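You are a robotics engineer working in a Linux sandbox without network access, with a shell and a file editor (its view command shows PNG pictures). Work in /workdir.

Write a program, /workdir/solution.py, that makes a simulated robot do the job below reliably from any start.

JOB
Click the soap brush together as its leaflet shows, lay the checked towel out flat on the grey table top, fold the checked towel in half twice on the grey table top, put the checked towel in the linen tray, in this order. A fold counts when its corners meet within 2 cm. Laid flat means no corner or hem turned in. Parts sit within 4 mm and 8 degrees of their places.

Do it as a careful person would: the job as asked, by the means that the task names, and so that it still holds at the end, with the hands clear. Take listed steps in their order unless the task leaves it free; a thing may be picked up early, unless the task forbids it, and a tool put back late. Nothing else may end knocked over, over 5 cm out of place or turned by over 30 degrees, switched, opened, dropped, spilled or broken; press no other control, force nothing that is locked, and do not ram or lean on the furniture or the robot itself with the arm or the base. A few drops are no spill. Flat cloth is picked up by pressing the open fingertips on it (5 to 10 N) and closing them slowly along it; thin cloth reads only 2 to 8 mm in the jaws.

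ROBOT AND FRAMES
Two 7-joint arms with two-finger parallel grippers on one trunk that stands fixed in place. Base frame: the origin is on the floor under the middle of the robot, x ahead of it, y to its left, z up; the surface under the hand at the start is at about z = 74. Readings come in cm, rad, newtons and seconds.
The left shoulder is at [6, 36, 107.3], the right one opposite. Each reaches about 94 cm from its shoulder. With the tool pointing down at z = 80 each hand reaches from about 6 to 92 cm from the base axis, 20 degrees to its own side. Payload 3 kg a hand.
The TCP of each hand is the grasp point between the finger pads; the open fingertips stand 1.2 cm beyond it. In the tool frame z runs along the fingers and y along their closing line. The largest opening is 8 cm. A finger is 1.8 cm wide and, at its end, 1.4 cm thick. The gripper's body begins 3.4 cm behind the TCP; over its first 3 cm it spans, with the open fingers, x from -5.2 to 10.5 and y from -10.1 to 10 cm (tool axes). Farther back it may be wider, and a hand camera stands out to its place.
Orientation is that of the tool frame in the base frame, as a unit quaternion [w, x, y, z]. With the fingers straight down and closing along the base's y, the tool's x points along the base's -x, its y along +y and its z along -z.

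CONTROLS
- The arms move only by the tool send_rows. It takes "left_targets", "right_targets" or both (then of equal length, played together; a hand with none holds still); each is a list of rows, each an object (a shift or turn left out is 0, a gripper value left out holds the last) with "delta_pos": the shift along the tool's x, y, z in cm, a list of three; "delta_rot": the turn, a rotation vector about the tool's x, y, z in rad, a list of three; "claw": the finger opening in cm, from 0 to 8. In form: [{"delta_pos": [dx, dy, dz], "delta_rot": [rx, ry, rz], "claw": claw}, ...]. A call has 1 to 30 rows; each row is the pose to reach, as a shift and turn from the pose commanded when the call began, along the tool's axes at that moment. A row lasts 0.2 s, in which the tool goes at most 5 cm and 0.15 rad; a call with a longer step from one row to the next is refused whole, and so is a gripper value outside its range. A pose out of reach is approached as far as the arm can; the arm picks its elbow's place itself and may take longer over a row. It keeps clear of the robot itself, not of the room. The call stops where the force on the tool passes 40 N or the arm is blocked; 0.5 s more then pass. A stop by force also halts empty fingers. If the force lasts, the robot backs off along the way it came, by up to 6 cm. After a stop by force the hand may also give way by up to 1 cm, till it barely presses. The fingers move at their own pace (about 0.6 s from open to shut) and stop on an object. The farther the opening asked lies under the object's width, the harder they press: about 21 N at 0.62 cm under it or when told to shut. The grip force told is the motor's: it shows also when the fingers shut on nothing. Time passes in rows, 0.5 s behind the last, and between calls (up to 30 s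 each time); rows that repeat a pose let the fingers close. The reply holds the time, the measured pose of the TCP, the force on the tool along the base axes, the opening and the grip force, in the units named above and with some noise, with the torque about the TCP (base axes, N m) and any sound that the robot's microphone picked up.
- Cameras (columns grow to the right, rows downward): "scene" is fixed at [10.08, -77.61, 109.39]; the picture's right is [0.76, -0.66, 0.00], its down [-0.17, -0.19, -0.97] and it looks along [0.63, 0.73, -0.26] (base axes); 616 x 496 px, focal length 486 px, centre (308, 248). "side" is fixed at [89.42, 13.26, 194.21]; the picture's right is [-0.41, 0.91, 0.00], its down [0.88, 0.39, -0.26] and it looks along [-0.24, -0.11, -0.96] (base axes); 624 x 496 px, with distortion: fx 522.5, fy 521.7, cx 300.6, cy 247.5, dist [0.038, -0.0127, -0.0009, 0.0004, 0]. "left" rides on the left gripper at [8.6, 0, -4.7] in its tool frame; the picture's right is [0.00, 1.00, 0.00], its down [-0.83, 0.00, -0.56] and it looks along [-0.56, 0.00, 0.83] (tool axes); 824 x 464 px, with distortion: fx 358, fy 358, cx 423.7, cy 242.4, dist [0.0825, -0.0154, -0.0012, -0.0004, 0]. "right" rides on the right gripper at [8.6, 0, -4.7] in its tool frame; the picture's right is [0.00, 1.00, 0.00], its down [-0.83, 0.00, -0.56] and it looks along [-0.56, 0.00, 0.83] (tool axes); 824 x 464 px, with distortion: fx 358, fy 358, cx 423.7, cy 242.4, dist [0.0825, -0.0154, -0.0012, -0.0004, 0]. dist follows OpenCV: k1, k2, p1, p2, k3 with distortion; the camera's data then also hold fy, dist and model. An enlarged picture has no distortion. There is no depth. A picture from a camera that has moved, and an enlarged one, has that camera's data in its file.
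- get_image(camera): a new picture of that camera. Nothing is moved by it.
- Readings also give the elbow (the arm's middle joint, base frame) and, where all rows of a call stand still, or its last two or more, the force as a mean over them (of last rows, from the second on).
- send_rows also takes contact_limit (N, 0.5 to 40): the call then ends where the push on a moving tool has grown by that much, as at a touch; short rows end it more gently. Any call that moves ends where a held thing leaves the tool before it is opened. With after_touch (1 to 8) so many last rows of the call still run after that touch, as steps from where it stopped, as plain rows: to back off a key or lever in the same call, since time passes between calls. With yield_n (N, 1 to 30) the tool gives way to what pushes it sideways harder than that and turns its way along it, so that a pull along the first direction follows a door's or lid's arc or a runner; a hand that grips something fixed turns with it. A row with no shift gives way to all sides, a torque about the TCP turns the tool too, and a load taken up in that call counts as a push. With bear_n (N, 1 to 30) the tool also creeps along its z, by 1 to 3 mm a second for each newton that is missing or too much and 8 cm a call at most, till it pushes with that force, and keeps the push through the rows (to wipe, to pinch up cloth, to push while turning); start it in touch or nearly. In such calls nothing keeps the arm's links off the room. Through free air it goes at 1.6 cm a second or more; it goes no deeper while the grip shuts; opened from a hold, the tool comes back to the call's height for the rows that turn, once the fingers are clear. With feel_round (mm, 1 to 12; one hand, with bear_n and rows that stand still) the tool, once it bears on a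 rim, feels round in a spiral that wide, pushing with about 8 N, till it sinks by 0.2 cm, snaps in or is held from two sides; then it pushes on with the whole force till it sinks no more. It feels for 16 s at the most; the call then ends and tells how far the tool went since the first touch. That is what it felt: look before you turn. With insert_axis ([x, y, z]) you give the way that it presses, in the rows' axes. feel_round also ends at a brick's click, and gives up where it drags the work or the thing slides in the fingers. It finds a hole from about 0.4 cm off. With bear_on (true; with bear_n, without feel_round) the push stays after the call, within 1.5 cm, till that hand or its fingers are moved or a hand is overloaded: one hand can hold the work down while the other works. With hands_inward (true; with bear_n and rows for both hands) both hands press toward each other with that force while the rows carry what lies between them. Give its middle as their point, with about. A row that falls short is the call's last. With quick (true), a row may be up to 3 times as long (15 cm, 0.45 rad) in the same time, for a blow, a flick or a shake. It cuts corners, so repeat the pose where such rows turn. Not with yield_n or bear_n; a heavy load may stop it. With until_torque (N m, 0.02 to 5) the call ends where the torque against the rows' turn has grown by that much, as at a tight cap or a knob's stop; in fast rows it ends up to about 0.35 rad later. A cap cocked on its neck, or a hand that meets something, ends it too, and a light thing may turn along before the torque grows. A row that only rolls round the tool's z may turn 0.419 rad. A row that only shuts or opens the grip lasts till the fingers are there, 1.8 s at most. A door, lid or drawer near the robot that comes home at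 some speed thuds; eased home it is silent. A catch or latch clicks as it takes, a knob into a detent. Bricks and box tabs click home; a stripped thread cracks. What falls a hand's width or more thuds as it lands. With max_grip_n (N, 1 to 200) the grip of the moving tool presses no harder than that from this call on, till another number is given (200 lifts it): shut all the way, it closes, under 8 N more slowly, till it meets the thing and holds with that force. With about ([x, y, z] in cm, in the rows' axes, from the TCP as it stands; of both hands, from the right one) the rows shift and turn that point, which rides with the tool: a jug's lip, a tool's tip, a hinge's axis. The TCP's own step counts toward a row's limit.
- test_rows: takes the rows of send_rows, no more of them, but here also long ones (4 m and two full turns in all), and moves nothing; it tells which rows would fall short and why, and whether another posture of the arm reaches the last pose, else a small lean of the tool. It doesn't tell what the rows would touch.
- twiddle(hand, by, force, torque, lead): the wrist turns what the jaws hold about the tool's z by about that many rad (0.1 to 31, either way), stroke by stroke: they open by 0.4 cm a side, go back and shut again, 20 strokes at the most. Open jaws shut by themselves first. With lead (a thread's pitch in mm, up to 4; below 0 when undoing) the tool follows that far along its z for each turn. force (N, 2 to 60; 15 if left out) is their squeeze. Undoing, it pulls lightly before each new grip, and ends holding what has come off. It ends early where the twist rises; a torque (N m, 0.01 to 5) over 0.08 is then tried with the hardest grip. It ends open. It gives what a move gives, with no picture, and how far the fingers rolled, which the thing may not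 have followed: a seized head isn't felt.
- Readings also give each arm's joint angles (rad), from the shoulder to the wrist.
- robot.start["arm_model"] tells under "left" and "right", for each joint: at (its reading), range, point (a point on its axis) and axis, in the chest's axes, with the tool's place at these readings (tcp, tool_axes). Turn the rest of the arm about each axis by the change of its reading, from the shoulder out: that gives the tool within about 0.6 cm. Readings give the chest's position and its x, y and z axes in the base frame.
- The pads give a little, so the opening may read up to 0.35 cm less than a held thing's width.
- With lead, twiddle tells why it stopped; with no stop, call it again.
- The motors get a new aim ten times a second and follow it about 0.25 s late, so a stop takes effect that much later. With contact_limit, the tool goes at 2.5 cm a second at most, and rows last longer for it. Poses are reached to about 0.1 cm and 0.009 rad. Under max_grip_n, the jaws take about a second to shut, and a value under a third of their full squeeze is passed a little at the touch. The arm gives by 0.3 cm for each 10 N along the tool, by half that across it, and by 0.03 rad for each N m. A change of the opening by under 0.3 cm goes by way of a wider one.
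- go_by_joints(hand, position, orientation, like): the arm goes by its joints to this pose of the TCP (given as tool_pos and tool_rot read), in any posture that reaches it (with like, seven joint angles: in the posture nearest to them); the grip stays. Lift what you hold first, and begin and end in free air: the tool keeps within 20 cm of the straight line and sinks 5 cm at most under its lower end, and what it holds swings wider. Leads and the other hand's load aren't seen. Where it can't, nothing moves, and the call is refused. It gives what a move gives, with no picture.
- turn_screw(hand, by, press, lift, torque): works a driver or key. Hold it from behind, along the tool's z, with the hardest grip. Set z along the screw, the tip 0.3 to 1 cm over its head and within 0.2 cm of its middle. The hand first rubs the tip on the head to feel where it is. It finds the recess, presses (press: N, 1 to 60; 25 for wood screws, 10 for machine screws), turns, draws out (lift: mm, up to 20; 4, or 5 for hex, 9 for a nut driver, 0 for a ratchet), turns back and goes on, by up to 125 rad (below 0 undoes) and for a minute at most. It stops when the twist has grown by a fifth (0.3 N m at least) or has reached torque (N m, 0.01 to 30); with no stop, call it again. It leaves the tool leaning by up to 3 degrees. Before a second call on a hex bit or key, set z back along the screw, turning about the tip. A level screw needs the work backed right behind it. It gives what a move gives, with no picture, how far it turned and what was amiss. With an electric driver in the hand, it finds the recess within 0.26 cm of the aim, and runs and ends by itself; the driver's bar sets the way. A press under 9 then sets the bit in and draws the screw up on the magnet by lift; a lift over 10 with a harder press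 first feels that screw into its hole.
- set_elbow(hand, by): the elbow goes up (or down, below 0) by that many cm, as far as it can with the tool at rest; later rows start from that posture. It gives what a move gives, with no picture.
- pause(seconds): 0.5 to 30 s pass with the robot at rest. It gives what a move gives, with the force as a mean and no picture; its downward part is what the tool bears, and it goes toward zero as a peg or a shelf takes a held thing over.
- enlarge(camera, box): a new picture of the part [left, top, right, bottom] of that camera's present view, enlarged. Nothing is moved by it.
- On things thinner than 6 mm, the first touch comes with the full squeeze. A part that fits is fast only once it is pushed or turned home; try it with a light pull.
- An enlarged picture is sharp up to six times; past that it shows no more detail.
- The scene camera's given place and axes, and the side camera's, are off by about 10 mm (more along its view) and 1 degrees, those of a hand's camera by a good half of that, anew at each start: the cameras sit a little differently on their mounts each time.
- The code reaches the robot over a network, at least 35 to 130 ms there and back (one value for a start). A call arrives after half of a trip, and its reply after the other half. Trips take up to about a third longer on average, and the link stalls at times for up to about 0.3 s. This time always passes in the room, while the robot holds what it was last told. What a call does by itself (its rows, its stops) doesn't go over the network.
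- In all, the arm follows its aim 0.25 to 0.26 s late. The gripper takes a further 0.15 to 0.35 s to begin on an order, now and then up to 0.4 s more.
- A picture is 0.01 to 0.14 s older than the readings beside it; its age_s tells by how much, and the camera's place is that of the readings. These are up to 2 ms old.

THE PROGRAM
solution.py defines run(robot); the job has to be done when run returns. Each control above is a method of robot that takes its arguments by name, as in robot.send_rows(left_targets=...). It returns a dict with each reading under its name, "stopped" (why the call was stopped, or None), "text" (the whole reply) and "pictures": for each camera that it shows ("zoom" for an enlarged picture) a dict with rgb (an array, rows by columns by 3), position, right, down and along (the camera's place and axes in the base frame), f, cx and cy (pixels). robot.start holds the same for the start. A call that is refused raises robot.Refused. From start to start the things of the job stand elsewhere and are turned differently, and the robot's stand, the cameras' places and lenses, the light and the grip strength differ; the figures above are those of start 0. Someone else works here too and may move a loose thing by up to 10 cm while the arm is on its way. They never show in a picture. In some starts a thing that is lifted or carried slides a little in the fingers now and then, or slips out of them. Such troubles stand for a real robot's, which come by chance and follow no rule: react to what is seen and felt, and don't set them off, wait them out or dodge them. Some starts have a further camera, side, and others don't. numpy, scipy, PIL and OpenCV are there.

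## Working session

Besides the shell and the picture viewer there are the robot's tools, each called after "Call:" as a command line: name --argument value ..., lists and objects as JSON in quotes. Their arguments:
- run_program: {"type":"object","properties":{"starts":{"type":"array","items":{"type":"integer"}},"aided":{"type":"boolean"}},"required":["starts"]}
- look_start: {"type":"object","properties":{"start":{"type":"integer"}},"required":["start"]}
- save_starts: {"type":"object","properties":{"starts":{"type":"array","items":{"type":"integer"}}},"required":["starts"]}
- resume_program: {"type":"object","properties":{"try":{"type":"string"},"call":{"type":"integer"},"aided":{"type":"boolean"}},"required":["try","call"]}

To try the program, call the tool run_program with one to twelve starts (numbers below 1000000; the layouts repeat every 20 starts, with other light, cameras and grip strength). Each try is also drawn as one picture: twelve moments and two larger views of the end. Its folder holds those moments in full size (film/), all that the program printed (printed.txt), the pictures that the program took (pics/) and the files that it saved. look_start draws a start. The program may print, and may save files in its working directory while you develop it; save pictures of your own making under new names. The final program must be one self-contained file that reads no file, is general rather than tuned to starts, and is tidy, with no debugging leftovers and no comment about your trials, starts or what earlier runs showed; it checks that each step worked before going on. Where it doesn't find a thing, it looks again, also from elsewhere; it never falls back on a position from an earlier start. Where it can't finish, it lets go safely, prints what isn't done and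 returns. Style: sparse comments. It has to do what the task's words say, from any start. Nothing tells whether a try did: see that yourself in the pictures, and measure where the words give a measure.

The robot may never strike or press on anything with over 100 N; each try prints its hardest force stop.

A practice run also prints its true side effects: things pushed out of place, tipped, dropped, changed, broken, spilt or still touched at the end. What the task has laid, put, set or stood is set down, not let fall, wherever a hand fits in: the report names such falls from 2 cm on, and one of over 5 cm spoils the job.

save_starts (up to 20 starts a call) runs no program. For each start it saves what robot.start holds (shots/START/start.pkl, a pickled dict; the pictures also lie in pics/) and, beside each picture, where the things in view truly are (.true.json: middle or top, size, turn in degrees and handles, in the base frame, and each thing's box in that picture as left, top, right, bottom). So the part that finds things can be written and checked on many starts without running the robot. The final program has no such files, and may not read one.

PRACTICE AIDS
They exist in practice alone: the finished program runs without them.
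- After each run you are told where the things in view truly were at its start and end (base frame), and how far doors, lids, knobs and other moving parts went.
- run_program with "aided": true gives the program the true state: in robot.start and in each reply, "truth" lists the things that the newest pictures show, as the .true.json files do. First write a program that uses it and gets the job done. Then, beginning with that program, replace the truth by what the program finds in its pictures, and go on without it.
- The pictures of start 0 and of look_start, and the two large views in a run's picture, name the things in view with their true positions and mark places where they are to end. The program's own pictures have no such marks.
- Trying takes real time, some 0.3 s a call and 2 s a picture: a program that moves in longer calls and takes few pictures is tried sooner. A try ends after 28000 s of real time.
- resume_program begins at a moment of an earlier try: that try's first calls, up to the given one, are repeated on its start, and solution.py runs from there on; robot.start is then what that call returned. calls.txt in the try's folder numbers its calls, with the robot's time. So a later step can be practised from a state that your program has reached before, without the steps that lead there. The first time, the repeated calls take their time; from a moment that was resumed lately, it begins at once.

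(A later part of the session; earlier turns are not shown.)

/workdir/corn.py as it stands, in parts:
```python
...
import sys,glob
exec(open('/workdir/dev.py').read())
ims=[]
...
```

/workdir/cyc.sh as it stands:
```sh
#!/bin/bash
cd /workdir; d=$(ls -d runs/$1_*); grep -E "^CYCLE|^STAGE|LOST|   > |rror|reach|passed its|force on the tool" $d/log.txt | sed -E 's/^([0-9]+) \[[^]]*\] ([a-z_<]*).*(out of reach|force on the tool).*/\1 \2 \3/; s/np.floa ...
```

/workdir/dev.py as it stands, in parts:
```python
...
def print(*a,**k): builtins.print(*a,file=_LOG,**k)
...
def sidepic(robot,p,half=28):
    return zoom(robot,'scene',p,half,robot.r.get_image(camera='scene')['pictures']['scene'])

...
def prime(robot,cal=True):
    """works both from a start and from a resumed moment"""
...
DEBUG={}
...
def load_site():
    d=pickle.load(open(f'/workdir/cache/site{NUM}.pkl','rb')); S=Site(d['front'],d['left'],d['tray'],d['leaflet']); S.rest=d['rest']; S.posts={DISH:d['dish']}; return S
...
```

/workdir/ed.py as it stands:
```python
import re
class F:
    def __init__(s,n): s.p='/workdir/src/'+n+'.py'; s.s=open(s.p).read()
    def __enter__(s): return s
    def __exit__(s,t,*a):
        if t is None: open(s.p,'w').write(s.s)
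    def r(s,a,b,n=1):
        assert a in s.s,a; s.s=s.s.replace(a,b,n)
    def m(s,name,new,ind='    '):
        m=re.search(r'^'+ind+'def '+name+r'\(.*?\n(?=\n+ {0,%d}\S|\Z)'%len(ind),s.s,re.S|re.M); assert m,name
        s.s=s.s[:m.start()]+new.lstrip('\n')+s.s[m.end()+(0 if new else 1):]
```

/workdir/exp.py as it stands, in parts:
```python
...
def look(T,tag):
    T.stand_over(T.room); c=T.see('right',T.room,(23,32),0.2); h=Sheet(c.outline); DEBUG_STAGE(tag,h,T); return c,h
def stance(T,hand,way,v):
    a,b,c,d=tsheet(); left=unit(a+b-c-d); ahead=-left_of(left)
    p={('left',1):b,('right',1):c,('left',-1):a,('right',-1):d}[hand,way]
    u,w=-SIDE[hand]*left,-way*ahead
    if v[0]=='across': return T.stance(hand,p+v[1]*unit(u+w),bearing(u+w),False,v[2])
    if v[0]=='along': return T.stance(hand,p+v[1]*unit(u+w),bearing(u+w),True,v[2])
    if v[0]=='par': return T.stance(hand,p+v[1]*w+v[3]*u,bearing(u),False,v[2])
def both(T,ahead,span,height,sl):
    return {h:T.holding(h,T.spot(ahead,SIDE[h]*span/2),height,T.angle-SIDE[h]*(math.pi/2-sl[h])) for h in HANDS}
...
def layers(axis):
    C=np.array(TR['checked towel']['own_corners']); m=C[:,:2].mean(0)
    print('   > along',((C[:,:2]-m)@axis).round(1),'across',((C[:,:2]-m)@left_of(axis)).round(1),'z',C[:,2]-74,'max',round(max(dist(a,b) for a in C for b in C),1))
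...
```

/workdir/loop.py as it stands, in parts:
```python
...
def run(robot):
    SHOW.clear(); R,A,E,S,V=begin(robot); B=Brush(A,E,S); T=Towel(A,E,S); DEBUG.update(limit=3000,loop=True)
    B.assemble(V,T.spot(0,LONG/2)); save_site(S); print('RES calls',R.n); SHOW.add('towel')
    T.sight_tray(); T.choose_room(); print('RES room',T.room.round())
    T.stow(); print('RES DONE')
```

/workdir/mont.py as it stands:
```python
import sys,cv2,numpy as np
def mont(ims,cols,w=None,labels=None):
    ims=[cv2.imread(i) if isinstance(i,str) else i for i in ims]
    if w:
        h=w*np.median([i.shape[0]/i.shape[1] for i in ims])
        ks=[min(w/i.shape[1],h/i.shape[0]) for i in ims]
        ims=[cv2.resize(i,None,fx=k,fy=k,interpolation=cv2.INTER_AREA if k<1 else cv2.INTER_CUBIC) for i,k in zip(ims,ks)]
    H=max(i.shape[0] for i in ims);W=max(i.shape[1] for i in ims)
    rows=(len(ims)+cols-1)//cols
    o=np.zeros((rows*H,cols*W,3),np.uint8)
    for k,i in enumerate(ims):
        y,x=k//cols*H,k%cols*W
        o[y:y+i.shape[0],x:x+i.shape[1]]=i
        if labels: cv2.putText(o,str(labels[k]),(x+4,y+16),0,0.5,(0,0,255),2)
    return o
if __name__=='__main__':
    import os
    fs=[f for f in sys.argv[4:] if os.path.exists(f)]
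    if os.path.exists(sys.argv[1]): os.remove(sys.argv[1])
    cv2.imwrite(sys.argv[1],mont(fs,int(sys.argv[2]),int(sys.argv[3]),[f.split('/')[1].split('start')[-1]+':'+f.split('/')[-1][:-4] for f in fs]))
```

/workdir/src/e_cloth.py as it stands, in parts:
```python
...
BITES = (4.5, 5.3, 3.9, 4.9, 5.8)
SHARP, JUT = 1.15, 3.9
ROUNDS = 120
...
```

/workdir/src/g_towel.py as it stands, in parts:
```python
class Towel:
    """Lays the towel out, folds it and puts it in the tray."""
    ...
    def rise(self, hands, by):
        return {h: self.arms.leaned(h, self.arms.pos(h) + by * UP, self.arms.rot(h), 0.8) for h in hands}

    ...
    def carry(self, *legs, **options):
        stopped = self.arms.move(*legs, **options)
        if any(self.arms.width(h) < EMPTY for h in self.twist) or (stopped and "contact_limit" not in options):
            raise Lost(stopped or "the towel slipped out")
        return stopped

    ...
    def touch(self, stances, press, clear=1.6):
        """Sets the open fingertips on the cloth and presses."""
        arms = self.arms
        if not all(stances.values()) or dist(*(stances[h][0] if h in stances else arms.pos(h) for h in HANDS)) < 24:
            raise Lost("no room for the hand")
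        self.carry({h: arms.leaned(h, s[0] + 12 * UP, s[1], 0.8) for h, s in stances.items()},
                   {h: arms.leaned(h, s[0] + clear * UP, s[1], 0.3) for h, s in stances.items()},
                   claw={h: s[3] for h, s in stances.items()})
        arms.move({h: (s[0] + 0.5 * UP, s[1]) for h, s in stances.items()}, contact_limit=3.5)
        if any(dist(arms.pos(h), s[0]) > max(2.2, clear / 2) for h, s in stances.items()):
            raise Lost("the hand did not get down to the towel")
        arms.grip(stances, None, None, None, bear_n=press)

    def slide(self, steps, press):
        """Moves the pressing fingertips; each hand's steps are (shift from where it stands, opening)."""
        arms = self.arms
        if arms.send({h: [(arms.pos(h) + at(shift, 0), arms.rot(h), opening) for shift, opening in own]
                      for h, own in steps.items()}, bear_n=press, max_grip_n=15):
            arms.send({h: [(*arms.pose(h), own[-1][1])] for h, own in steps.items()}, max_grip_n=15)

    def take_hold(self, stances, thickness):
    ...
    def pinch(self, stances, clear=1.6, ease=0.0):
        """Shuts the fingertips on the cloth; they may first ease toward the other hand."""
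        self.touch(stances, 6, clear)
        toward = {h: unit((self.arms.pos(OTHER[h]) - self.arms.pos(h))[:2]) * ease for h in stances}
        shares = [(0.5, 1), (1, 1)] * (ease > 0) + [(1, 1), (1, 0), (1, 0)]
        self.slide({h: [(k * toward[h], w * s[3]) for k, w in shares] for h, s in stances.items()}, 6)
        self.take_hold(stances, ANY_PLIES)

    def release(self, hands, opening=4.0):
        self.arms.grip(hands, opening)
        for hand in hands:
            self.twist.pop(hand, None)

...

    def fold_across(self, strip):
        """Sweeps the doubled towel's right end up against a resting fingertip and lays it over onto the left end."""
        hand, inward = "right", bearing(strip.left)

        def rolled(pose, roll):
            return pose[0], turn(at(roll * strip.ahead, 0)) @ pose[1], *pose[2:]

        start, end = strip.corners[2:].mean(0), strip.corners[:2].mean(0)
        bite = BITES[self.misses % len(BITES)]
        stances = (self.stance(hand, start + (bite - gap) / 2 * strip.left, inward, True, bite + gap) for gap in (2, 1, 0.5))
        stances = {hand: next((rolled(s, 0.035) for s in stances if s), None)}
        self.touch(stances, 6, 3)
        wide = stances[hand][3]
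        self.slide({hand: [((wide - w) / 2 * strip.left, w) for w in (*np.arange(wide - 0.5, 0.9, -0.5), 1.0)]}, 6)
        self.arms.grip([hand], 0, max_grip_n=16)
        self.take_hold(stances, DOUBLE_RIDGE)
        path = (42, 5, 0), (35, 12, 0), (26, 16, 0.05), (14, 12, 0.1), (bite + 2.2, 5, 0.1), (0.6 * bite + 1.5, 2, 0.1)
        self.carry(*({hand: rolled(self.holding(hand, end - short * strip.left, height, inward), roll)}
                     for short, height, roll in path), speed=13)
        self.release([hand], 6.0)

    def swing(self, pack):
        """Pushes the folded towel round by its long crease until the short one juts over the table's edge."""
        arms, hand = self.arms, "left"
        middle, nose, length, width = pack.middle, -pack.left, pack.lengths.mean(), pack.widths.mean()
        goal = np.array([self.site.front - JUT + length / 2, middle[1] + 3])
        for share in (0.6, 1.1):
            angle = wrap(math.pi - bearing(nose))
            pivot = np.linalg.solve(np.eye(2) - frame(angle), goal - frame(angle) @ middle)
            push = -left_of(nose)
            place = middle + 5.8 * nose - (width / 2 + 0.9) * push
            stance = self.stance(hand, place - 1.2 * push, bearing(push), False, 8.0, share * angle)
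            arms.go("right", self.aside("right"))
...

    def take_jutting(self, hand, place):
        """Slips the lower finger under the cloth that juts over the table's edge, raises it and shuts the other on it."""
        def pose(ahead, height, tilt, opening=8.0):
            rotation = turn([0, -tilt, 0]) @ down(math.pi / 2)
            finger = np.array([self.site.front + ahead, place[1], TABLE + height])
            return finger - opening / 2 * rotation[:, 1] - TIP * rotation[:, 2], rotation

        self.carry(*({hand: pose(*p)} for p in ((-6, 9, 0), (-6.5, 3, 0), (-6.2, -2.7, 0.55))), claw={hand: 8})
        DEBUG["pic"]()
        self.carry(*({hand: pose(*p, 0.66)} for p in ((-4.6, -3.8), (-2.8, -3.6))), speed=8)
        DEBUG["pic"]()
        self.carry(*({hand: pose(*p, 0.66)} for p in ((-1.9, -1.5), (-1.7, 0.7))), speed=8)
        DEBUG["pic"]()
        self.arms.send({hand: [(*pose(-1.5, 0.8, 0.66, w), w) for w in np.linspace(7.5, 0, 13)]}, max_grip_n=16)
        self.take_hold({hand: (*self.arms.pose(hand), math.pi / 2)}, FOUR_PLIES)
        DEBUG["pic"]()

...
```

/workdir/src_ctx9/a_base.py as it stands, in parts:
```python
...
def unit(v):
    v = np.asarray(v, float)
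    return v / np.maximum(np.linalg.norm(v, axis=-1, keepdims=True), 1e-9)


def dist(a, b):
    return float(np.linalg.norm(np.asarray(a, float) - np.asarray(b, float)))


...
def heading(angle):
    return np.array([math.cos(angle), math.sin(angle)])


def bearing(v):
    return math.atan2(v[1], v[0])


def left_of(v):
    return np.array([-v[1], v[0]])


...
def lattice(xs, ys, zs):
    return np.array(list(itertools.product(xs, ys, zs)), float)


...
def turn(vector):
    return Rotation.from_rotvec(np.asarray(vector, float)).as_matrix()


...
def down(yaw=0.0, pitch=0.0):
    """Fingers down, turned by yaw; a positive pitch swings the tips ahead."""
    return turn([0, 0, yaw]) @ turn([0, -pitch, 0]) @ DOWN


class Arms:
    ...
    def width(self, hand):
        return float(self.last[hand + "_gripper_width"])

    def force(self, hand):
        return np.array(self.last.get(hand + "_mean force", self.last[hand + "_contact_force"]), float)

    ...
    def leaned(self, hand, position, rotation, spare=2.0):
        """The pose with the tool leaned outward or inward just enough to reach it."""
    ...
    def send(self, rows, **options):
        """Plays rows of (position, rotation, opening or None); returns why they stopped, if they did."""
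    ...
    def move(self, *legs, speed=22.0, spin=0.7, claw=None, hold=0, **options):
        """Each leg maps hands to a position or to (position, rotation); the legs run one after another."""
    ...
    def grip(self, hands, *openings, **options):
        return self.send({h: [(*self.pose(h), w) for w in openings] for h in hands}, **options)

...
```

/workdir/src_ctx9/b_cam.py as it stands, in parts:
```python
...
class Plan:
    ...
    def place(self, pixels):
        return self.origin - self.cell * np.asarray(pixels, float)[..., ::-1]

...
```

```bash
cd /workdir && cat src/d_find.py | sed -n 1,164p
```

```text
class Part:
    """A round part of the brush: its outline as (radius, height) and how its colour differs from the table's."""

    def __init__(self, name, profile, tone, grip=0.0, width=0.0, seat=0.0, clicks=False, from_inside=False):
        self.name, self.profile, self.tone = name, profile, np.array(tone, float)
        self.grip, self.width, self.seat, self.clicks = grip, width, seat, clicks
        self.radius, self.height = np.max(profile, axis=0)
        self.points = np.vstack([circle(*ring) for ring in profile])
        self.loose, self.tight = (0.0, width + 0.7) if from_inside else (min(8.0, 2 * self.radius + 2.2), 0.0)

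    def outline(self, view, foot):
        """Points on the part's silhouette and their outward directions."""
        points = self.points + foot
        uv = view.pixels(points)
        hull = cv2.convexHull(uv.astype(np.float32), returnPoints=False)[:, 0]
        hull = np.append(hull, hull[0])
        run = lengths_along(uv[hull])
        rim = resampled(points[hull], run, np.linspace(0, run[-1], 64, endpoint=False))
        outward = unit(np.cross(np.roll(rim, 1, 0) - np.roll(rim, -1, 0), rim - view.eye))
        return rim, outward * np.sign(((rim - rim.mean(0)) * outward).sum())

    def fit(self, view, foot, reach=1.5):
        """The place near the given one where the outline fits best, and how well it does."""
        pixel = dist(foot, view.eye) / view.lens[0, 0]
        for span in (reach, reach / 4, reach / 16):
            rim, outward = self.outline(view, foot)
            shifts = lattice(np.linspace(-span, span, 15), np.linspace(-span, span, 15), (0,))
            scores = view.edges(rim + shifts[:, None], max(span / 7, 2 * pixel, 0.08) * outward, self.tone)[0]
            foot = foot + shifts[scores.argmax()]
        return foot, scores.max()


DISH = Part("dish", ((4.25, 0), (4.1, 1.85), (3.95, 2.0)), (0, 0, -10))
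HEAD = Part("head", ((2.7, 1.7), (2.7, 2.75), (1.75, 4.1), (1.6, 4.3)), (8, -14, -3), 3.1, 3.5, 0.8)
SEAL = Part("seal", ((2.4, 0.05), (2.4, 0.3), (2.25, 0.4)), (-4, 0, -2), -0.3, 0.5, 3.7, from_inside=True)
CHAMBER = Part("chamber", ((2.45, 0), (2.6, 2.45), (2.05, 3.55), (1.3, 4.4)), (0, 30, 0), 1.4, 5.1, 4.2, True)
TOP = Part("push top", ((1.75, 0), (1.8, 1.1), (1.05, 1.9)), (0, 10, 0), 0.35, 3.5, 8.0, True)
PARTS = (DISH, HEAD, SEAL, CHAMBER, TOP)
DISH_PLAY = 0.25


def find_part(views, part, site):
    """Where the part stands on the table, if the views agree on its outline."""
    gap = 0.25 * np.hypot(*np.mgrid[-22:23, -22:23]) - part.radius
    band = np.float32(-np.sign(gap) * (np.abs(gap) < 0.6) / (gap + part.radius + 0.01))
    options = []
    for view in views:
        plan = Plan(view, (site.front + 24, site.left - 33), (28, 38), TABLE + 0.6 * part.height, 0.25)
        seen = plan.seen & site.on_table(plan.xy)
        if seen.any():
            layer = np.dstack(tones(plan.rgb, 0.5)) @ part.tone
            spot = cv2.filter2D(np.float32(seen * np.clip(layer - np.median(layer[seen]), -2, 7)), -1, band)
            peaks = spot == ndimage.maximum_filter(spot, 13)
            feet = [at(place, TABLE) for place in plan.xy[peaks][np.argsort(-spot[peaks])[:20]]]
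            for foot in [f for f in feet if site.gaps(f) > 0][:4]:
                foot = part.fit(view, foot, 2.0)[0]
                options.append((np.mean(sorted(part.fit(v, foot, 0.8)[1] for v in views)[-2:]), foot[:2]))
    DEBUG['options'] = options
    score, place = max(options, key=lambda o: o[0], default=(0, None))
    return place if score > 0.6 else None


def find_rest(view, place):
    """The middle and the bearing of the brown rest, if the seal at this place lies on it."""
    plan = Plan(view, place, (6, 6), TABLE + 0.3, 0.05)
    warm = tones(plan.rgb, 1.5)[2]
    brown = opened(plan.seen & (warm > np.median(warm[plan.seen]) + 0.4), 3)
    if brown.sum() * plan.cell ** 2 < 12:
        return None
    pieces = blobs(closed(brown, 10))
    box = cv2.boxPoints(cv2.minAreaRect(plan.xy[pieces[0]].astype(np.float32))).astype(float)
    angle = wrap(bearing(max(box[1] - box[0], box[2] - box[1], key=np.linalg.norm)), math.pi)
    return (box.mean(0), angle) if dist(box.mean(0), place) < 2.0 else None


def agreed(views, lines, outward):
    """The row of points along which most views show an edge; edges at other depths shift from view to view."""
    scores, shares = np.moveaxis([view.edges(lines, outward) for view in views], 1, 0)
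    seen = shares > 0.5
    return (scores * seen).sum(0) / (seen.sum(0) + 1.0)


def find_tray(views, middle=(65, 0), half=(42, 75)):
    """The middle of the wooden tray and the bearing of its long side."""
    votes = seen = 0
    for view in views:
        plan = Plan(view, middle, half, TABLE + TRAY_RIM, 0.25)
        warm = tones(plan.rgb)[2]
        votes = votes + plan.seen * np.clip((warm - np.percentile(warm[plan.seen], 20) - 0.2) / 0.3, 0, 1)
        seen = seen + plan.seen
    wood = np.float32(votes / np.maximum(seen, 1))
    offsets = -plan.cell * np.moveaxis(np.mgrid[-84:85, -84:85], 0, -1)
    options = []
    for angle in np.radians(np.arange(-90, 90, 2)):
        gap = box_gap(np.abs(offsets @ frame(angle)) - TRAY_HALF)
        band = np.float32(-np.clip(gap / 0.3, -1, 1) * (np.abs(gap) < 1.5))
        score = cv2.filter2D(wood, -1, band / band[band > 0].sum())
        options.append((score.max(), plan.xy.reshape(-1, 2)[score.argmax()], angle))
    score, place, angle = max(options, key=lambda o: o[0])
    DEBUG['tray'] = score
    return (place, angle) if score > 0.3 else None


def find_leaflet(views, points):
    """The middle of the leaflet's foot and the bearing toward its back, from the points seen on its print."""
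    points = points[(points[:, 2] > TABLE + 6) & (points[:, 2] < TABLE + LEAFLET_HEIGHT) & (np.abs(points[:, :2]).max(1) < 130)]
    options = []
    for angle in np.arange(-0.5, 0.5, 0.01):
        feet = np.sort(points[:, :2] @ heading(angle) - (points[:, 2] - TABLE) * math.tan(LEAFLET_LEAN))
        counts = np.searchsorted(feet, feet + 0.3) - np.searchsorted(feet, feet - 0.3)
        options += [(counts.max(), feet[counts.argmax()], angle)] if len(feet) else []
    count, foot, angle = max(options, default=(0, 0, 0))
    if count < 20:
        return None
    local = points[:, :2] @ frame(angle)
    printed = local[np.abs(local[:, 0] - (points[:, 2] - TABLE) * math.tan(LEAFLET_LEAN) - foot) < 0.5, 1]
    middles = np.percentile(printed, (2, 98)).mean() + np.arange(-8, 8, 0.2)
    slope = np.array([[foot + z * math.tan(LEAFLET_LEAN), 0, TABLE + z] for z in np.arange(1, 25, 0.5)])
    axes = turn([0, 0, angle]).T
    scores = sum(agreed(views, (slope + lattice((0,), middles + side, (0,))[:, None]) @ axes, 0.4 * axes[1])
                 for side in (-LEAFLET_HALF, LEAFLET_HALF))
    DEBUG['leaf'] = (count, scores.max())
    return frame(angle) @ [foot, middles[scores.argmax()]], angle


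def find_edge(views, start, end, outward, reach):
    """How far a line on the table can be shifted outward until all of it lies on the table's edge."""
    shifts, outward = np.arange(0, reach, 0.2), at(outward, 0)
    pieces = np.linspace(at(start, TABLE), at(end, TABLE), 120).reshape(12, 10, 3)
    scores = np.percentile(agreed(views, pieces + shifts[:, None, None, None] * outward, 0.4 * outward), 15, axis=1)
    first = np.argmax(scores > 0.7 * scores.max())
    DEBUG[reach] = (scores[:max(1,first-5)].max(), scores[first:first + 6].max(), scores.max())
    return shifts[first + scores[first:first + 6].argmax()]


def find_table(views, tray):
    """The x of the table's front edge and the y of its left edge, each less a margin."""
    x, y = tray + [-16, 55]
    x -= find_edge(views, (x, y - 55), (x, y + 12), (-1, 0), 30) - 1.0
    y += find_edge(views, (x, y), (x + 35, y), (0, 1), 45) - 1.0
    return x, y


def survey(arms, eyes):
    """Looks over the table with both hands, aligns their cameras and finds what is to stay in place."""
    views = [eyes.look(h) for h in HANDS]
    arms.move({h: at(arms.pos(h), TABLE + 34) for h in HANDS})
    for x, y, distance, yaw, pitch, roll in ((78, 12, 60, 0.3, 0.3, 0), (68, 0, 50, 0.9, 0, 0.15),
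                                             (64, 0, 50, -0.3, -0.45, 0.55), (58, 18, 50, -0.6, -0.8, 0.15),
                                             (52, 26, 56, 0, -0.55, 0), (70, 22, 62, 0, -0.35, 0)):
        poses = {}
        for hand in HANDS:
            rotation = turn([-SIDE[hand] * roll, 0, 0]) @ down(-SIDE[hand] * yaw, pitch)
            poses[hand] = (at((x, SIDE[hand] * y), TABLE) - rotation @ (CAMERA + distance * CAMERA_AXIS), rotation)
        arms.move(poses, hold=1)
        views += [eyes.look(h) for h in HANDS]
    eyes.mounts, points = fit_mounts(views, HANDS * (len(views) // 2))
    tray = find_tray(views[-4:]) or find_tray(views)
    leaflet = find_leaflet(views, points)
    if not tray or not leaflet:
        raise Failed("the tray or the leaflet shows in none of the views")
    return Site(*find_table(views, tray[0]), tray, leaflet), views[-6::2]
```

```bash
cd /workdir && cp -r src src_ctx10 && python3 - <<'E'
from ed import F
with F('g_towel') as f:
    f.m('fold_lengthwise','''
    def fold_lengthwise(self, sheet):
        """Lifts the towel by the middle of its short hems, so that it hangs double, and draws it on over the table's edge."""
        a, b, c, d = sheet.corners
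        places = {"left": (a + b) / 2 - 2.2 * sheet.left, "right": (c + d) / 2 + 2.2 * sheet.left}
        self.pinch({h: self.stance(h, p, bearing(-SIDE[h] * sheet.left), False, 5.0) for h, p in places.items()})
        span, brink = self.span(), self.site.front - self.room[0]
        self.carry(self.rise(HANDS, 12), self.both(-2, span, 18), self.both(brink - 7, span, 17), speed=15, hold=2)
        self.carry(*(self.both(brink + run, span, height, 0, 0, -self.angle)
                     for run, height in ((-7, 5), (6, 4), (16.5, 1.5))), speed=13)
        self.release(HANDS)
''')
E
cat > solution.py <<'E'
exec(open('/workdir/dev.py').read()); exec(open('/workdir/exp.py').read())
@guarded
def run(robot):
    SHOW.clear(); R,A,E=prime(robot); T=Towel(A,E,load_site()); print(T.site.front,T.room)
    c,h=look(T,'a'); T.fold_lengthwise(h); c,h=look(T,'b'); print('RES calls',R.n)
    def P(tip,tilt,yaw): r=turn(tilt)@down(yaw); return np.array(tip,float)-TIP*r[:,2],r
    x=T.site.front
    for name,l,r in [('side tilt',lambda d:P((x,d/2,100),[-0.66,0,0],0),lambda d:P((x,-d/2,100),[0.4,0,0],1.57)),
                     ('side less',lambda d:P((x,d/2,100),[-0.4,0,0],0),lambda d:P((x,-d/2,100),[0.7,0,0],1.57)),
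                     ('side flat',lambda d:P((x,d/2,100),[-0.5,0,0],-1.57),lambda d:P((x,-d/2,100),[0.5,0,0],1.57))]:
        A.move({'left':l(30),'right':r(30)},claw={'left':0,'right':0})
        st=A.move({'left':l(4),'right':r(4)},speed=5); print('   >',name,T.span(),st)
E
cat tr.py tw.sh mm.sh
```

```text
import sys,re,subprocess
out=subprocess.run(['./tw.sh',*sys.argv[1:]],capture_output=True,text=True).stdout
for l in out.split('\n'):
    if l.startswith('=='): print('\n'+l.split('/')[1],end=' '); continue
    m=re.match(r' S (-?\d) @(\d+)',l)
    if not m: continue
    st=int(m[1]); o=re.search(r'open ([\d.]+)',l); a=re.search(r' a([\d.]+)',l); sp=re.search(r'SPREAD ([\d.]+)',l)
    s=f"({sp[1]})" if sp else f"{float((o or a or [0,0])[1])*100:.0f}"
    act='U' if 'hang' in l else 'D' if 'renew' in l else 'F' if 'lay -1 True' in l else 'N' if 'lay -1' in l else 'A' if 'lay 1' in l else 's' if 'smooth' in l else 'k' if 'skim' in l else 'e' if 'ease' in l else 'O' if 'unfold' in l else '?'
    if st>=0: act=f'[{st}]'
    if 'LOST' in l: act+='!'
    print(s+act+(' DONE' if 'DONE' in l else '')+(' ERR' if 'Error' in l else ''),end=' ')
print()
#!/bin/bash
cd /workdir; for d in runs/$1_start${2:-*}; do echo "== $d $(tail -12 $d/log.txt | grep -oE '\[[0-9]+\|[0-9.]+\]' | tail -1)"; sed -n '/RES room/,$p' $d/log.txt | grep -E "^STAGE|^RES|   > |Error|Failed:|reach|passed its|other arm|unwind" | sed -E 's/^([0-9]+) \[[^]]*\] ([a-z_<]*).*(out of reach|passed its limit|other arm).*/\1 \2 \3/; s/^([0-9]+) .*(unwind).*/\1 \2/; s/np.float64//g; s/(\.[0-9])[0-9]{3,}/\1/g; s/pinched //; s/corner \[/c[/; s/^   > //; s/\. / /g; s/\.\]/]/g; s/passed its limit/40N/' | tr -s ' ' | tr '\n' ';' | sed 's/STAGE/\n S/g'; echo; done
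#!/bin/bash
# mm.sh cols w RUN...
cd /workdir; c=$1; w=$2; shift 2; fs=""; for r in "$@"; do ./cyc.sh $r; for f in $(ls runs/${r}_*/d/*.png | grep -vE "prime|_rep_|_ends_|_midfold_sc|_endscoop_sc|_plough_sc" | awk '{a[NR]=$0} END{for(i=1+'${SKIP:-0}';i<=NR;i++) print a[i]}'); do p=${f%.png}_plan.jpg; [ -f $p ] && fs="$fs $p" || fs="$fs $f"; done; done; python3 mont.py v/a.jpg $c $w $fs; date
```

Call:
resume_program --try "084_start79" --call 198 --aided true

```text
start 79: the program ran to its end; ended at 386 s after 23 calls; force stops 0; side effects: none; picture: runs/126_start79/film.png
truly, at the start (base frame, cm): brush dish middle [82.0, 11.7, 75.0], turned 114.0 degrees; bristle head middle [58.4, 31.6, 76.1], turned -90.0 degrees; brush seal middle [83.3, 28.8, 74.9], turned -125.0 degrees; soap chamber middle [70.7, 13.5, 76.2], turned 113.0 degrees; push top middle [62.0, 24.0, 74.9], turned 41.0 degrees; checked towel middle [72.6, -1.7, 75.9], its own corners [[69.1, 10.2, 74.1], [76.8, 2.4, 74.1], [79.7, -0.7, 74.1], [63.6, -15.9, 74.1]], 24% lying open; grey table top top [82.7, -4.8, 74.0], turned -90.0 degrees; linen tray top [73.9, -39.5, 74.6], turned -94.0 degrees; ring rest middle [83.3, 28.8, 74.3], turned -125.0 degrees; linen tray middle [73.9, -39.5, 75.4], turned -94.0 degrees
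truly, at the end (base frame, cm): brush dish middle [70.4, 38.1, 75.0], turned 109.0 degrees; bristle head middle [70.3, 38.2, 76.9], turned -91.0 degrees; brush seal middle [70.3, 38.2, 77.9], turned -124.0 degrees; soap chamber middle [70.3, 38.2, 80.4], turned 170.0 degrees; push top middle [70.3, 38.2, 82.9], turned 41.0 degrees; checked towel middle [61.3, -1.2, 74.2], its own corners [[54.4, 22.6, 74.5], [54.2, 22.3, 74.5], [53.7, -25.0, 74.5], [54.0, -24.7, 74.1]], 51% lying open; grey table top top [82.7, -4.8, 74.0], turned -90.0 degrees; linen tray top [73.9, -39.5, 74.6], turned -94.0 degrees
```

```bash
cd /workdir && cut -c1-330 runs/126_start79/log.txt | tail -22
```

```text
8 [8|349.2] touch<pinch l:[69.1,19.2,75.7] w5.0 g0 F[0,1,0] r:[69.4,-23.3,75.8] w4.99 g0 F[0,0,0]
9 [10|350.4] touch<pinch l:[69.2,19.2,75.4] w5.0 g0 F[-1,0,5] r:[69.4,-23.2,75.4] w4.99 g0 F[0,0,5]
10 [17|354.0] slide<pinch l:[69.2,19.2,75.4] w0.23 g14 F[0,0,4] r:[69.5,-23.2,75.4] w0.24 g14 F[1,0,7]
11 [20|355.1] take_hold<pinch l:[69.1,19.3,75.9] w0.23 g14 F[0,0,-1] r:[69.3,-23.2,75.9] w0.24 g14 F[0,0,0]
   > pinched l 0.23 r 0.24
12 [29|359.1] fold_lengthwise l:[44.9,19.7,92.2] w0.23 g14 F[0,0,0] r:[45.0,-22.5,92.2] w0.24 g14 F[0,0,0]
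13 [40|363.0] fold_lengthwise l:[68.5,20.1,76.8] w0.23 g14 F[0,0,1] r:[68.5,-22.4,76.6] w0.24 g14 F[0,1,0]
14 [43|364.2] release<fold_lengthwise l:[68.5,20.1,76.9] w3.96 g0 F[1,-1,0] r:[68.5,-22.4,76.6] w3.96 g0 F[0,0,-1]
15 [45|367.7] stand_over l:[52.1,54.9,111.8] w3.96 g0 F[0,-1,1] r:[64.2,-1.3,113.9] w3.96 g0 F[-1,-1,-1]
16 [46|369.1] stand_over r:[64.3,-1.3,113.9] w7.95 g0 F[0,0,-1]
     sheet mid [62.05 -1.17] L[47.61 47.23] W[16.86 16.94] rag 0.9 blunt [0.5 0.1 0.1 0.2] area 803
STAGE b @017 mid[-9.  0.] L[47.6 47.2] W[16.9 16.9] r0.9 b0.5 a0.513 open 0.51 PAIRS [-0.2 -0.3] [-0.3 -0.3]
RES calls 17
18 [48|372.2]  l:[52.1,15.8,100.8] w0.01 g18 F[0,1,0] r:[51.9,-15.4,101.1] w0.01 g10 F[1,1,1]
19 [50|375.6]  l:[52.3,3.5,101.0] w0.01 g18 F[1,20,-1] r:[52.3,-3.1,101.3] w0.01 g9 F[-2,-20,2]
   > side tilt 5.305138688961624 None
20 [51|376.7]  l:[51.7,14.6,101.5] w0.01 g18 F[0,0,0] r:[51.6,-15.2,101.4] w0.01 g9 F[0,-1,0]
21 [53|379.9]  l:[52.4,3.3,101.4] w0.01 g18 F[0,22,4] r:[52.4,-3.6,100.9] w0.01 g9 F[0,-23,-5]
   > side less 5.5642583263113545 None
22 [55|383.0]  l:[51.6,14.8,101.4] w0.01 g18 F[0,0,0] r:[51.7,-14.7,101.6] w0.01 g9 F[-1,0,0]
23 [56|386.2]  l:[51.9,2.5,101.1] w0.01 g18 F[-1,0,1] r:[51.9,-2.6,101.0] w0.01 g9 F[0,-1,0]
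   > side flat 3.913773732152633 None
```

```bash
cd /workdir && python3 - <<'E'
from ed import F
with F('g_towel') as f:
    f.m('swing','''
    def shove(self, sheet, offsets):
        """Pushes the folded towel by its far crease until its open side juts over the table's edge.

        Returns the middle of that side and of the crease.
        """
        arms, corners = self.arms, sheet.corners[np.argsort(sheet.corners[:, 0])]
        near, far = corners[:2].mean(0), corners[2:].mean(0)
        ahead, brink = unit(far - near), np.array([self.site.front - JUT, sheet.middle[1]])
        crease = brink + [dist(near, far), 0]
        starts = {h: far + 2.3 * ahead + k * left_of(ahead) for h, k in offsets.items()}
        self.touch({h: self.stance(h, p, 0, False, 8.0) for h, p in starts.items()}, 2, 2.5)
        shares = np.linspace(0, 1, 5 + int(dist(far, crease)))
        self.slide({h: [(k * (crease + [0.9, offsets[h]] - p), 8) for k in shares] for h, p in starts.items()}, 2)
        arms.move({h: arms.pos(h) + [1.5, 0, 0.3] for h in starts}, {h: arms.pos(h) + [1.5, 0, 9] for h in starts}, speed=12)
        return brink, crease
''')
    f.m('take_jutting','''
    def take_jutting(self, hand, place, thickness):
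        """Slips the lower finger under the cloth that juts over the table's edge, raises it and shuts the other on it."""
        def pose(ahead, height, tilt, opening=8.0):
            rotation = turn([0, -tilt, 0]) @ down(twist)
            finger = np.array([self.site.front + ahead, place[1], TABLE + height])
            return finger + SIDE[hand] * opening / 2 * rotation[:, 1] - TIP * rotation[:, 2], rotation

        twist = -SIDE[hand] * math.pi / 2
        self.carry(*({hand: pose(*p)} for p in ((-6, 9, 0), (-6.5, 3, 0), (-6.2, -2.7, 0.55))), claw={hand: 8})
        self.carry(*({hand: pose(*p, 0.66)} for p in ((-4.6, -3.8), (-2.8, -3.6), (-1.9, -1.5), (-1.7, 0.7))), speed=8)
        self.arms.send({hand: [(*pose(-1.5, 0.8, 0.66, w), w) for w in np.linspace(7.5, 0, 13)]}, max_grip_n=16)
        self.take_hold({hand: (*self.arms.pose(hand), twist)}, thickness)
''')
    f.m('fold_across','''
    def fold_across(self, strip):
        """Lifts the doubled towel across its middle, so that it hangs fourfold, and draws it on over the table's edge."""
        brink, crease = self.shove(strip, {h: 13.5 * SIDE[h] for h in HANDS})
        arms, near = self.arms, "right" if brink[1] > 0 else "left"
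        far, side = OTHER[near], SIDE[near]

        def pair(middle, height, swing, tilts=(0.66, 0.3)):
            poses = {}
            for hand, way, tilt, yaw in ((near, -1, tilts[0], -side * math.pi / 2), (far, 1, tilts[1], side * math.pi)):
                rotation = turn(-side * swing * UP) @ turn([0, way * tilt, 0]) @ down(yaw)
                poses[hand] = at(middle + way * span / 2 * heading(-side * swing), TABLE + height) - TIP * rotation[:, 2], rotation
            return poses

        rotation = turn([0, 0.3, 0]) @ down(math.pi)
        stance = at(crease - [2.0, 0], TABLE + 0.3) - TIP * rotation[:, 2], rotation, 0, 4.5
        arms.go(far, (stance[0] + [4, -side * 18, 14], rotation))
        self.take_jutting(near, brink, (0.1, 0.6))
        DEBUG["pic"]()
        self.pinch({far: stance}, clear=2.5)
        DEBUG["pic"]()
        span, middle = self.span() - 0.8, (brink + crease) / 2
        self.carry(pair(middle + [2, 0], 7, 0), pair(middle + [3, 0], 27, 0), speed=13)
        DEBUG["pic"]()
        self.carry(*(pair(middle + k * (brink - [5, 0] - middle), 27, k * math.pi / 2) for k in (0.25, 0.5, 0.75, 1)), hold=3)
        DEBUG["pic"]()
        self.carry(*(pair(brink + [JUT + run, 0], height, math.pi / 2, (0.55, 0.4))
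                     for run, height in ((-9, 7), (6, 6), (18, 4), (24.5, 3))), speed=13)
        DEBUG["pic"]()
        self.release(HANDS)
        arms.move({h: arms.pos(h) + [0, 3 * SIDE[h], 0.5] for h in HANDS}, {h: arms.pos(h) + [0, 10 * SIDE[h], 8] for h in HANDS}, speed=12)
''')
    f.r("for h in HANDS)) < 24:","for h in HANDS)) < 11:")
with F('e_cloth') as f:
    f.r("SHARP, JUT = 1.15, 3.9","SHARP, JUT = 1.15, 4.2")
E
cat > solution.py <<'E'
exec(open('/workdir/dev.py').read()); exec(open('/workdir/exp.py').read())
@guarded
def run(robot):
    SHOW.clear(); R,A,E=prime(robot); T=Towel(A,E,load_site())
    DEBUG['pic']=lambda:sidepic(R,(A.pos('left')+A.pos('right'))/2-(11*UP if A.pos('left')[2]>95 else 0),17)
    c,h=look(T,'a'); T.fold_across(h); c,h=look(T,'b'); layers(heading(0)); print('RES calls',R.n)
E
```

```text
(no output)
```

Call:
resume_program --try "126_start79" --call 215 --aided true

```text
start 79: the program ran to its end; ended at 400 s after 17 calls; force stops 0; side effects: none; picture: runs/127_start79/film.png
truly, at the start (base frame, cm): brush dish middle [82.0, 11.7, 75.0], turned 114.0 degrees; bristle head middle [58.4, 31.6, 76.1], turned -90.0 degrees; brush seal middle [83.3, 28.8, 74.9], turned -125.0 degrees; soap chamber middle [70.7, 13.5, 76.2], turned 113.0 degrees; push top middle [62.0, 24.0, 74.9], turned 41.0 degrees; checked towel middle [72.6, -1.7, 75.9], its own corners [[69.1, 10.2, 74.1], [76.8, 2.4, 74.1], [79.7, -0.7, 74.1], [63.6, -15.9, 74.1]], 24% lying open; grey table top top [82.7, -4.8, 74.0], turned -90.0 degrees; linen tray top [73.9, -39.5, 74.6], turned -94.0 degrees; ring rest middle [83.3, 28.8, 74.3], turned -125.0 degrees; linen tray middle [73.9, -39.5, 75.4], turned -94.0 degrees
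truly, at the end (base frame, cm): brush dish middle [70.4, 38.1, 75.0], turned 109.0 degrees; bristle head middle [70.3, 38.2, 76.9], turned -91.0 degrees; brush seal middle [70.3, 38.2, 77.9], turned -124.0 degrees; soap chamber middle [70.3, 38.2, 80.4], turned 170.0 degrees; push top middle [70.3, 38.2, 82.9], turned 41.0 degrees; checked towel middle [55.9, -1.2, 73.8], its own corners [[49.1, 22.3, 72.6], [49.0, 22.0, 72.6], [48.4, -24.7, 72.4], [49.7, -24.2, 71.8]], 46% lying open; grey table top top [82.7, -4.8, 74.0], turned -90.0 degrees; linen tray top [73.9, -39.5, 74.6], turned -94.0 degrees; linen tray middle [73.9, -39.5, 75.4], turned -94.0 degrees
```

```bash
cd /workdir && cut -c1-230 runs/127_start79/log.txt | tail -32; SKIP=1 ./mm.sh 3 420 127 >/dev/null
```

```text
1 [1|370.2] prime l:[52.1,54.9,111.8] w3.97 g0 F[0,0,0] r:[64.3,-1.3,113.9] w7.96 g0 F[0,0,0]
4 [4|371.3] stand_over l:[52.1,54.7,112.0] w3.97 g0 F[1,1,-1] r:[64.4,-1.2,113.8] w7.96 g0 F[1,0,0]
5 [4|372.1] stand_over r:[64.3,-1.2,113.8] w7.96 g0 F[0,1,0]
     sheet mid [62.08 -1.17] L[47.61 47.23] W[16.89 16.84] rag 0.9 blunt [0.6 0.1 0.  0.2] area 801
STAGE a @006 mid[-9.  0.] L[47.6 47.2] W[16.9 16.8] r0.9 b0.6 a0.512 open 0.51 PAIRS [-0.2 -0.3] [-0.3 -0.3]
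7 [8|376.2] touch<shove l:[73.0,12.2,77.8] w7.98 g0 F[-1,1,-1] r:[72.7,-14.8,77.8] w7.96 g0 F[0,0,1]
8 [10|377.6] touch<shove l:[72.9,12.3,75.7] w7.98 g0 F[0,0,0] r:[72.7,-14.7,75.7] w7.96 g0 F[0,0,-1]
9 [10|378.8] touch<shove l:[72.9,12.3,75.5] w7.98 g0 F[0,0,1] r:[72.7,-14.7,75.5] w7.96 g0 F[0,1,0]
10 [18|381.3] slide<shove l:[65.6,12.3,75.2] w7.97 g0 F[2,1,3] r:[65.5,-14.6,75.2] w7.96 g0 F[1,-1,3]
11 [22|382.9] shove<fold_across l:[67.0,12.3,84.1] w7.98 g0 F[0,0,0] r:[66.9,-14.7,84.1] w7.96 g0 F[0,0,-1]
12 [26|388.0] fold_across r:[67.0,-19.1,89.5] w7.96 g0 F[0,0,-1]
13 [28|392.4] take_jutting<fold_across l:[48.5,-1.2,74.5] w7.98 g0 F[0,0,0]
14 [31|394.4] take_jutting<fold_across l:[52.8,-1.1,78.1] w7.98 g0 F[0,0,0]
15 [35|397.5] take_jutting<fold_across l:[49.7,-1.3,75.8] w0.01 g8 F[1,0,0]
16 [36|398.7] take_hold<take_jutting l:[49.7,-1.3,76.5] w0.01 g8 F[0,0,-1]
   > pinched l 0.01
17 [37|400.0] release<take_hold l:[49.7,-1.3,76.5] w3.99 g0 F[0,-1,1]
Traceback (most recent call last):
  File "<string>", line 126, in run
  File "solution.py", line 6, in run
    c,h=look(T,'a'); T.fold_across(h); c,h=look(T,'b'); layers(heading(0)); print('RES calls',R.n)
                     ~~~~~~~~~~~~~^^^
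  File "/workdir/src/g_towel.py", line 402, in fold_across
    self.take_jutting(near, brink, (0.1, 0.6))
    ~~~~~~~~~~~~~~~~~^^^^^^^^^^^^^^^^^^^^^^^^^
  File "/workdir/src/g_towel.py", line 444, in take_jutting
    self.take_hold({hand: (*self.arms.pose(hand), twist)}, thickness)
    ~~~~~~~~~~~~~~^^^^^^^^^^^^^^^^^^^^^^^^^^^^^^^^^^^^^^^^^^^^^^^^^^^
  File "/workdir/src/g_towel.py", line 140, in take_hold
    raise Missed("the pinch did not take the cloth as it should")
<run_path>.Missed: the pinch did not take the cloth as it should
numpy/_core/fromnumeric.py:3860: RuntimeWarning: Mean of empty slice.
  return _methods._mean(a, axis=axis, dtype=dtype,
numpy/_core/_methods.py:144: RuntimeWarning: invalid value encountered in scalar divide
  ret = ret.dtype.type(ret / rcount)
Traceback (most recent call last):
  File "/workdir/mont.py", line 20, in <module>
    cv2.imwrite(sys.argv[1],mont(fs,int(sys.argv[2]),int(sys.argv[3]),[f.split('/')[1].split('start')[-1]+':'+f.split('/')[-1][:-4] for f in fs]))
                            ~~~~^^^^^^^^^^^^^^^^^^^^^^^^^^^^^^^^^^^^^^^^^^^^^^^^^^^^^^^^^^^^^^^^^^^^^^^^^^^^^^^^^^^^^^^^^^^^^^^^^^^^^^^^^^^^^^^^^
  File "/workdir/mont.py", line 8, in mont
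    H=max(i.shape[0] for i in ims);W=max(i.shape[1] for i in ims)
ValueError: max() iterable argument is empty
```

View /workdir/v/a.jpg

```text
The path /workdir/v/a.jpg does not exist. Please provide a valid path.
```

```bash
cd /workdir && cat >> exp.py <<'E'
def jut(R,T,y,under,close,pics=(3,0),hand='left'):
    A=T.arms; o=OTHER[hand]; s=SIDE[hand]; P=np.array([T.site.front-2,y,74.5])
    def pose(a,h,t,op=8.0): r=turn([0,-t,0])@down(-s*math.pi/2); return np.array([T.site.front-1.2+a,y,74+h])+s*op/2*r[:,1]-TIP*r[:,2],r
    pic=lambda:T.eyes.look(o,P+lattice((-5,5),(-1,1),(-4,4)))
    A.go(o,A.pos(o)+8*UP,A.leaned(o,np.array([T.site.front-11,y-s*27,83]),down(s*1.25,0.72)),claw=8)
    T.carry({hand:A.pos(hand)+8*UP},*({hand:pose(*p)} for p in((-5,9,0),(-5.5,3,0),(-5.2,-3,0.55))),claw={hand:8})
    for leg in under: T.carry(*({hand:pose(*p)} for p in leg),speed=6); pic()
    w0=8
    for w1 in pics:
        A.send({hand:[(*pose(*close(w),w),w) for w in np.arange(w0-0.5,w1-0.1,-0.5)]},max_grip_n=16); w0=w1; pic()
    A.grip([hand],0,max_grip_n=16); print('   > w',A.width(hand),A.force(hand)); T.twist[hand]=-s*math.pi/2
E
cat > solution.py <<'E'
exec(open('/workdir/dev.py').read()); exec(open('/workdir/exp.py').read())
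@guarded
def run(robot):
    SHOW.clear(); R,A,E=prime(robot); T=Towel(A,E,load_site()); t=0.7
    jut(R,T,-1.2,[[(-3.2,-4.0,t),(-1.2,-3.9,t),(-.7,-3.3,t)],[(-1.5,-1.7,t)],[(-1.2,-.4,t),(-.6,.6,t)],[(0.3,1.3,t)]],lambda w:(0.3,1.3,t))
E
```

```text
(no output)
```

Call:
resume_program --try "127_start79" --call 226 --aided true

```text
start 79: the program ran to its end; ended at 403 s after 18 calls; force stops 0; side effects: check towel is still touched; picture: runs/128_start79/film.png
truly, at the start (base frame, cm): brush dish middle [82.0, 11.7, 75.0], turned 114.0 degrees; bristle head middle [58.4, 31.6, 76.1], turned -90.0 degrees; brush seal middle [83.3, 28.8, 74.9], turned -125.0 degrees; soap chamber middle [70.7, 13.5, 76.2], turned 113.0 degrees; push top middle [62.0, 24.0, 74.9], turned 41.0 degrees; checked towel middle [72.6, -1.7, 75.9], its own corners [[69.1, 10.2, 74.1], [76.8, 2.4, 74.1], [79.7, -0.7, 74.1], [63.6, -15.9, 74.1]], 24% lying open; grey table top top [82.7, -4.8, 74.0], turned -90.0 degrees; linen tray top [73.9, -39.5, 74.6], turned -94.0 degrees; ring rest middle [83.3, 28.8, 74.3], turned -125.0 degrees; linen tray middle [73.9, -39.5, 75.4], turned -94.0 degrees
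truly, at the end (base frame, cm): brush dish middle [70.4, 38.1, 75.0], turned 109.0 degrees; bristle head middle [70.3, 38.2, 76.9], turned -91.0 degrees; brush seal middle [70.3, 38.2, 77.9], turned -124.0 degrees; soap chamber middle [70.3, 38.2, 80.4], turned 170.0 degrees; push top middle [70.3, 38.2, 82.9], turned 41.0 degrees; checked towel middle [55.9, -1.2, 73.9], its own corners [[49.0, 22.0, 72.3], [48.9, 21.6, 72.2], [48.3, -24.1, 71.7], [50.1, -23.6, 71.0]], 46% lying open; grey table top top [82.7, -4.8, 74.0], turned -90.0 degrees; linen tray top [73.9, -39.5, 74.6], turned -94.0 degrees; linen tray middle [73.9, -39.5, 75.4], turned -94.0 degrees; ring rest middle [83.3, 28.8, 74.3], turned -125.0 degrees
```

```bash
cd /workdir && cut -c1-200 runs/128_start79/log.txt | tail -9; ./mm.sh 3 420 128 >/dev/null
```

```text
5 [8|392.1] jut l:[48.4,-1.2,74.2] w7.98 g0 F[0,0,0]
6 [9|393.6] jut l:[52.3,-1.2,74.2] w7.98 g0 F[0,0,0]
8 [13|394.6] jut l:[51.5,-1.2,75.8] w7.98 g0 F[0,0,0]
10 [16|395.9] jut l:[52.5,-1.2,78.2] w7.98 g0 F[1,0,-1]
12 [20|396.9] jut l:[53.3,-1.2,78.8] w7.98 g0 F[0,0,0]
14 [27|399.6] jut l:[51.4,-1.3,77.1] w2.96 g0 F[0,0,0]
16 [33|402.2] jut l:[50.2,-1.2,76.2] w0.26 g14 F[0,-1,0]
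18 [36|403.0] jut l:[50.2,-1.2,76.2] w0.26 g14 F[0,0,0]
   > w 0.26 [-0.22  0.28 -0.31]
```

View /workdir/v/a.jpg

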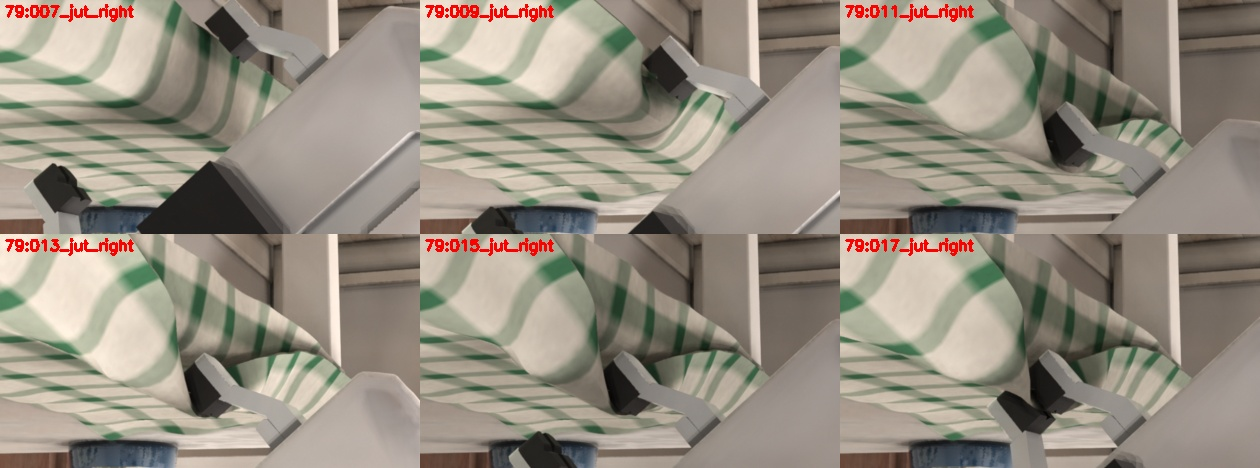

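```bash
cd /workdir && python3 - <<'E'
from ed import F
with F('g_towel') as f:
    f.r("""((-6, 9, 0), (-6.5, 3, 0), (-6.2, -2.7, 0.55))""","((-6, 9, 0), (-6.7, 3, 0), (-6.4, -3, 0.55))")
    f.r("""pose(*p, 0.66)} for p in ((-4.6, -3.8), (-2.8, -3.6), (-1.9, -1.5), (-1.7, 0.7))), speed=8)""",
        """pose(*p, TILT)} for p in SCOOP), speed=6)""")
    f.r("pose(-1.5, 0.8, 0.66, w)","pose(*SCOOP[-1], TILT, w)")
    f.r("tilts=(0.66, 0.3)","tilts=(TILT, 0.3)")
with F('e_cloth') as f:
    f.r("BITES = (4.5, 5.3, 3.9, 4.9, 5.8)\n","TILT, SCOOP = 0.7, ((-4.4, -4.0), (-2.4, -3.9), (-1.9, -3.3), (-2.7, -1.7), (-2.4, -0.4), (-1.8, 0.6), (-0.9, 1.3))\n")
    f.r("1.15, 4.2","1.15, 3.9")
E
cat > solution.py <<'E'
exec(open('/workdir/dev.py').read()); exec(open('/workdir/exp.py').read())
@guarded
def run(robot):
    SHOW.clear(); R,A,E=prime(robot); T=Towel(A,E,load_site())
    DEBUG['pic']=lambda:sidepic(R,(A.pos('left')+A.pos('right'))/2-(11*UP if A.pos('left')[2]>95 else 0),17)
    c,h=look(T,'a'); T.fold_across(h); c,h=look(T,'b'); layers(heading(0)); print('RES calls',R.n)
E
```

```text
(no output)
```

Call:
resume_program --try "126_start79" --call 215 --aided true

```text
start 79: the program ran to its end; ended at 439 s after 40 calls; force stops 0; side effects: none; picture: runs/129_start79/film.png
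truly, at the start (base frame, cm): brush dish middle [82.0, 11.7, 75.0], turned 114.0 degrees; bristle head middle [58.4, 31.6, 76.1], turned -90.0 degrees; brush seal middle [83.3, 28.8, 74.9], turned -125.0 degrees; soap chamber middle [70.7, 13.5, 76.2], turned 113.0 degrees; push top middle [62.0, 24.0, 74.9], turned 41.0 degrees; checked towel middle [72.6, -1.7, 75.9], its own corners [[69.1, 10.2, 74.1], [76.8, 2.4, 74.1], [79.7, -0.7, 74.1], [63.6, -15.9, 74.1]], 24% lying open; grey table top top [82.7, -4.8, 74.0], turned -90.0 degrees; linen tray top [73.9, -39.5, 74.6], turned -94.0 degrees; ring rest middle [83.3, 28.8, 74.3], turned -125.0 degrees; linen tray middle [73.9, -39.5, 75.4], turned -94.0 degrees
truly, at the end (base frame, cm): brush dish middle [70.4, 38.1, 75.0], turned 109.0 degrees; bristle head middle [70.3, 38.2, 76.9], turned -91.0 degrees; brush seal middle [70.3, 38.2, 77.9], turned -124.0 degrees; soap chamber middle [70.3, 38.2, 80.4], turned 170.0 degrees; push top middle [70.3, 38.2, 82.9], turned 41.0 degrees; checked towel middle [68.0, 0.2, 74.4], its own corners [[59.7, 10.6, 74.1], [60.9, 11.0, 74.4], [55.8, 8.0, 74.3], [55.6, 7.5, 74.1]], 28% lying open; grey table top top [82.7, -4.8, 74.0], turned -90.0 degrees; linen tray top [73.9, -39.5, 74.6], turned -94.0 degrees
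```

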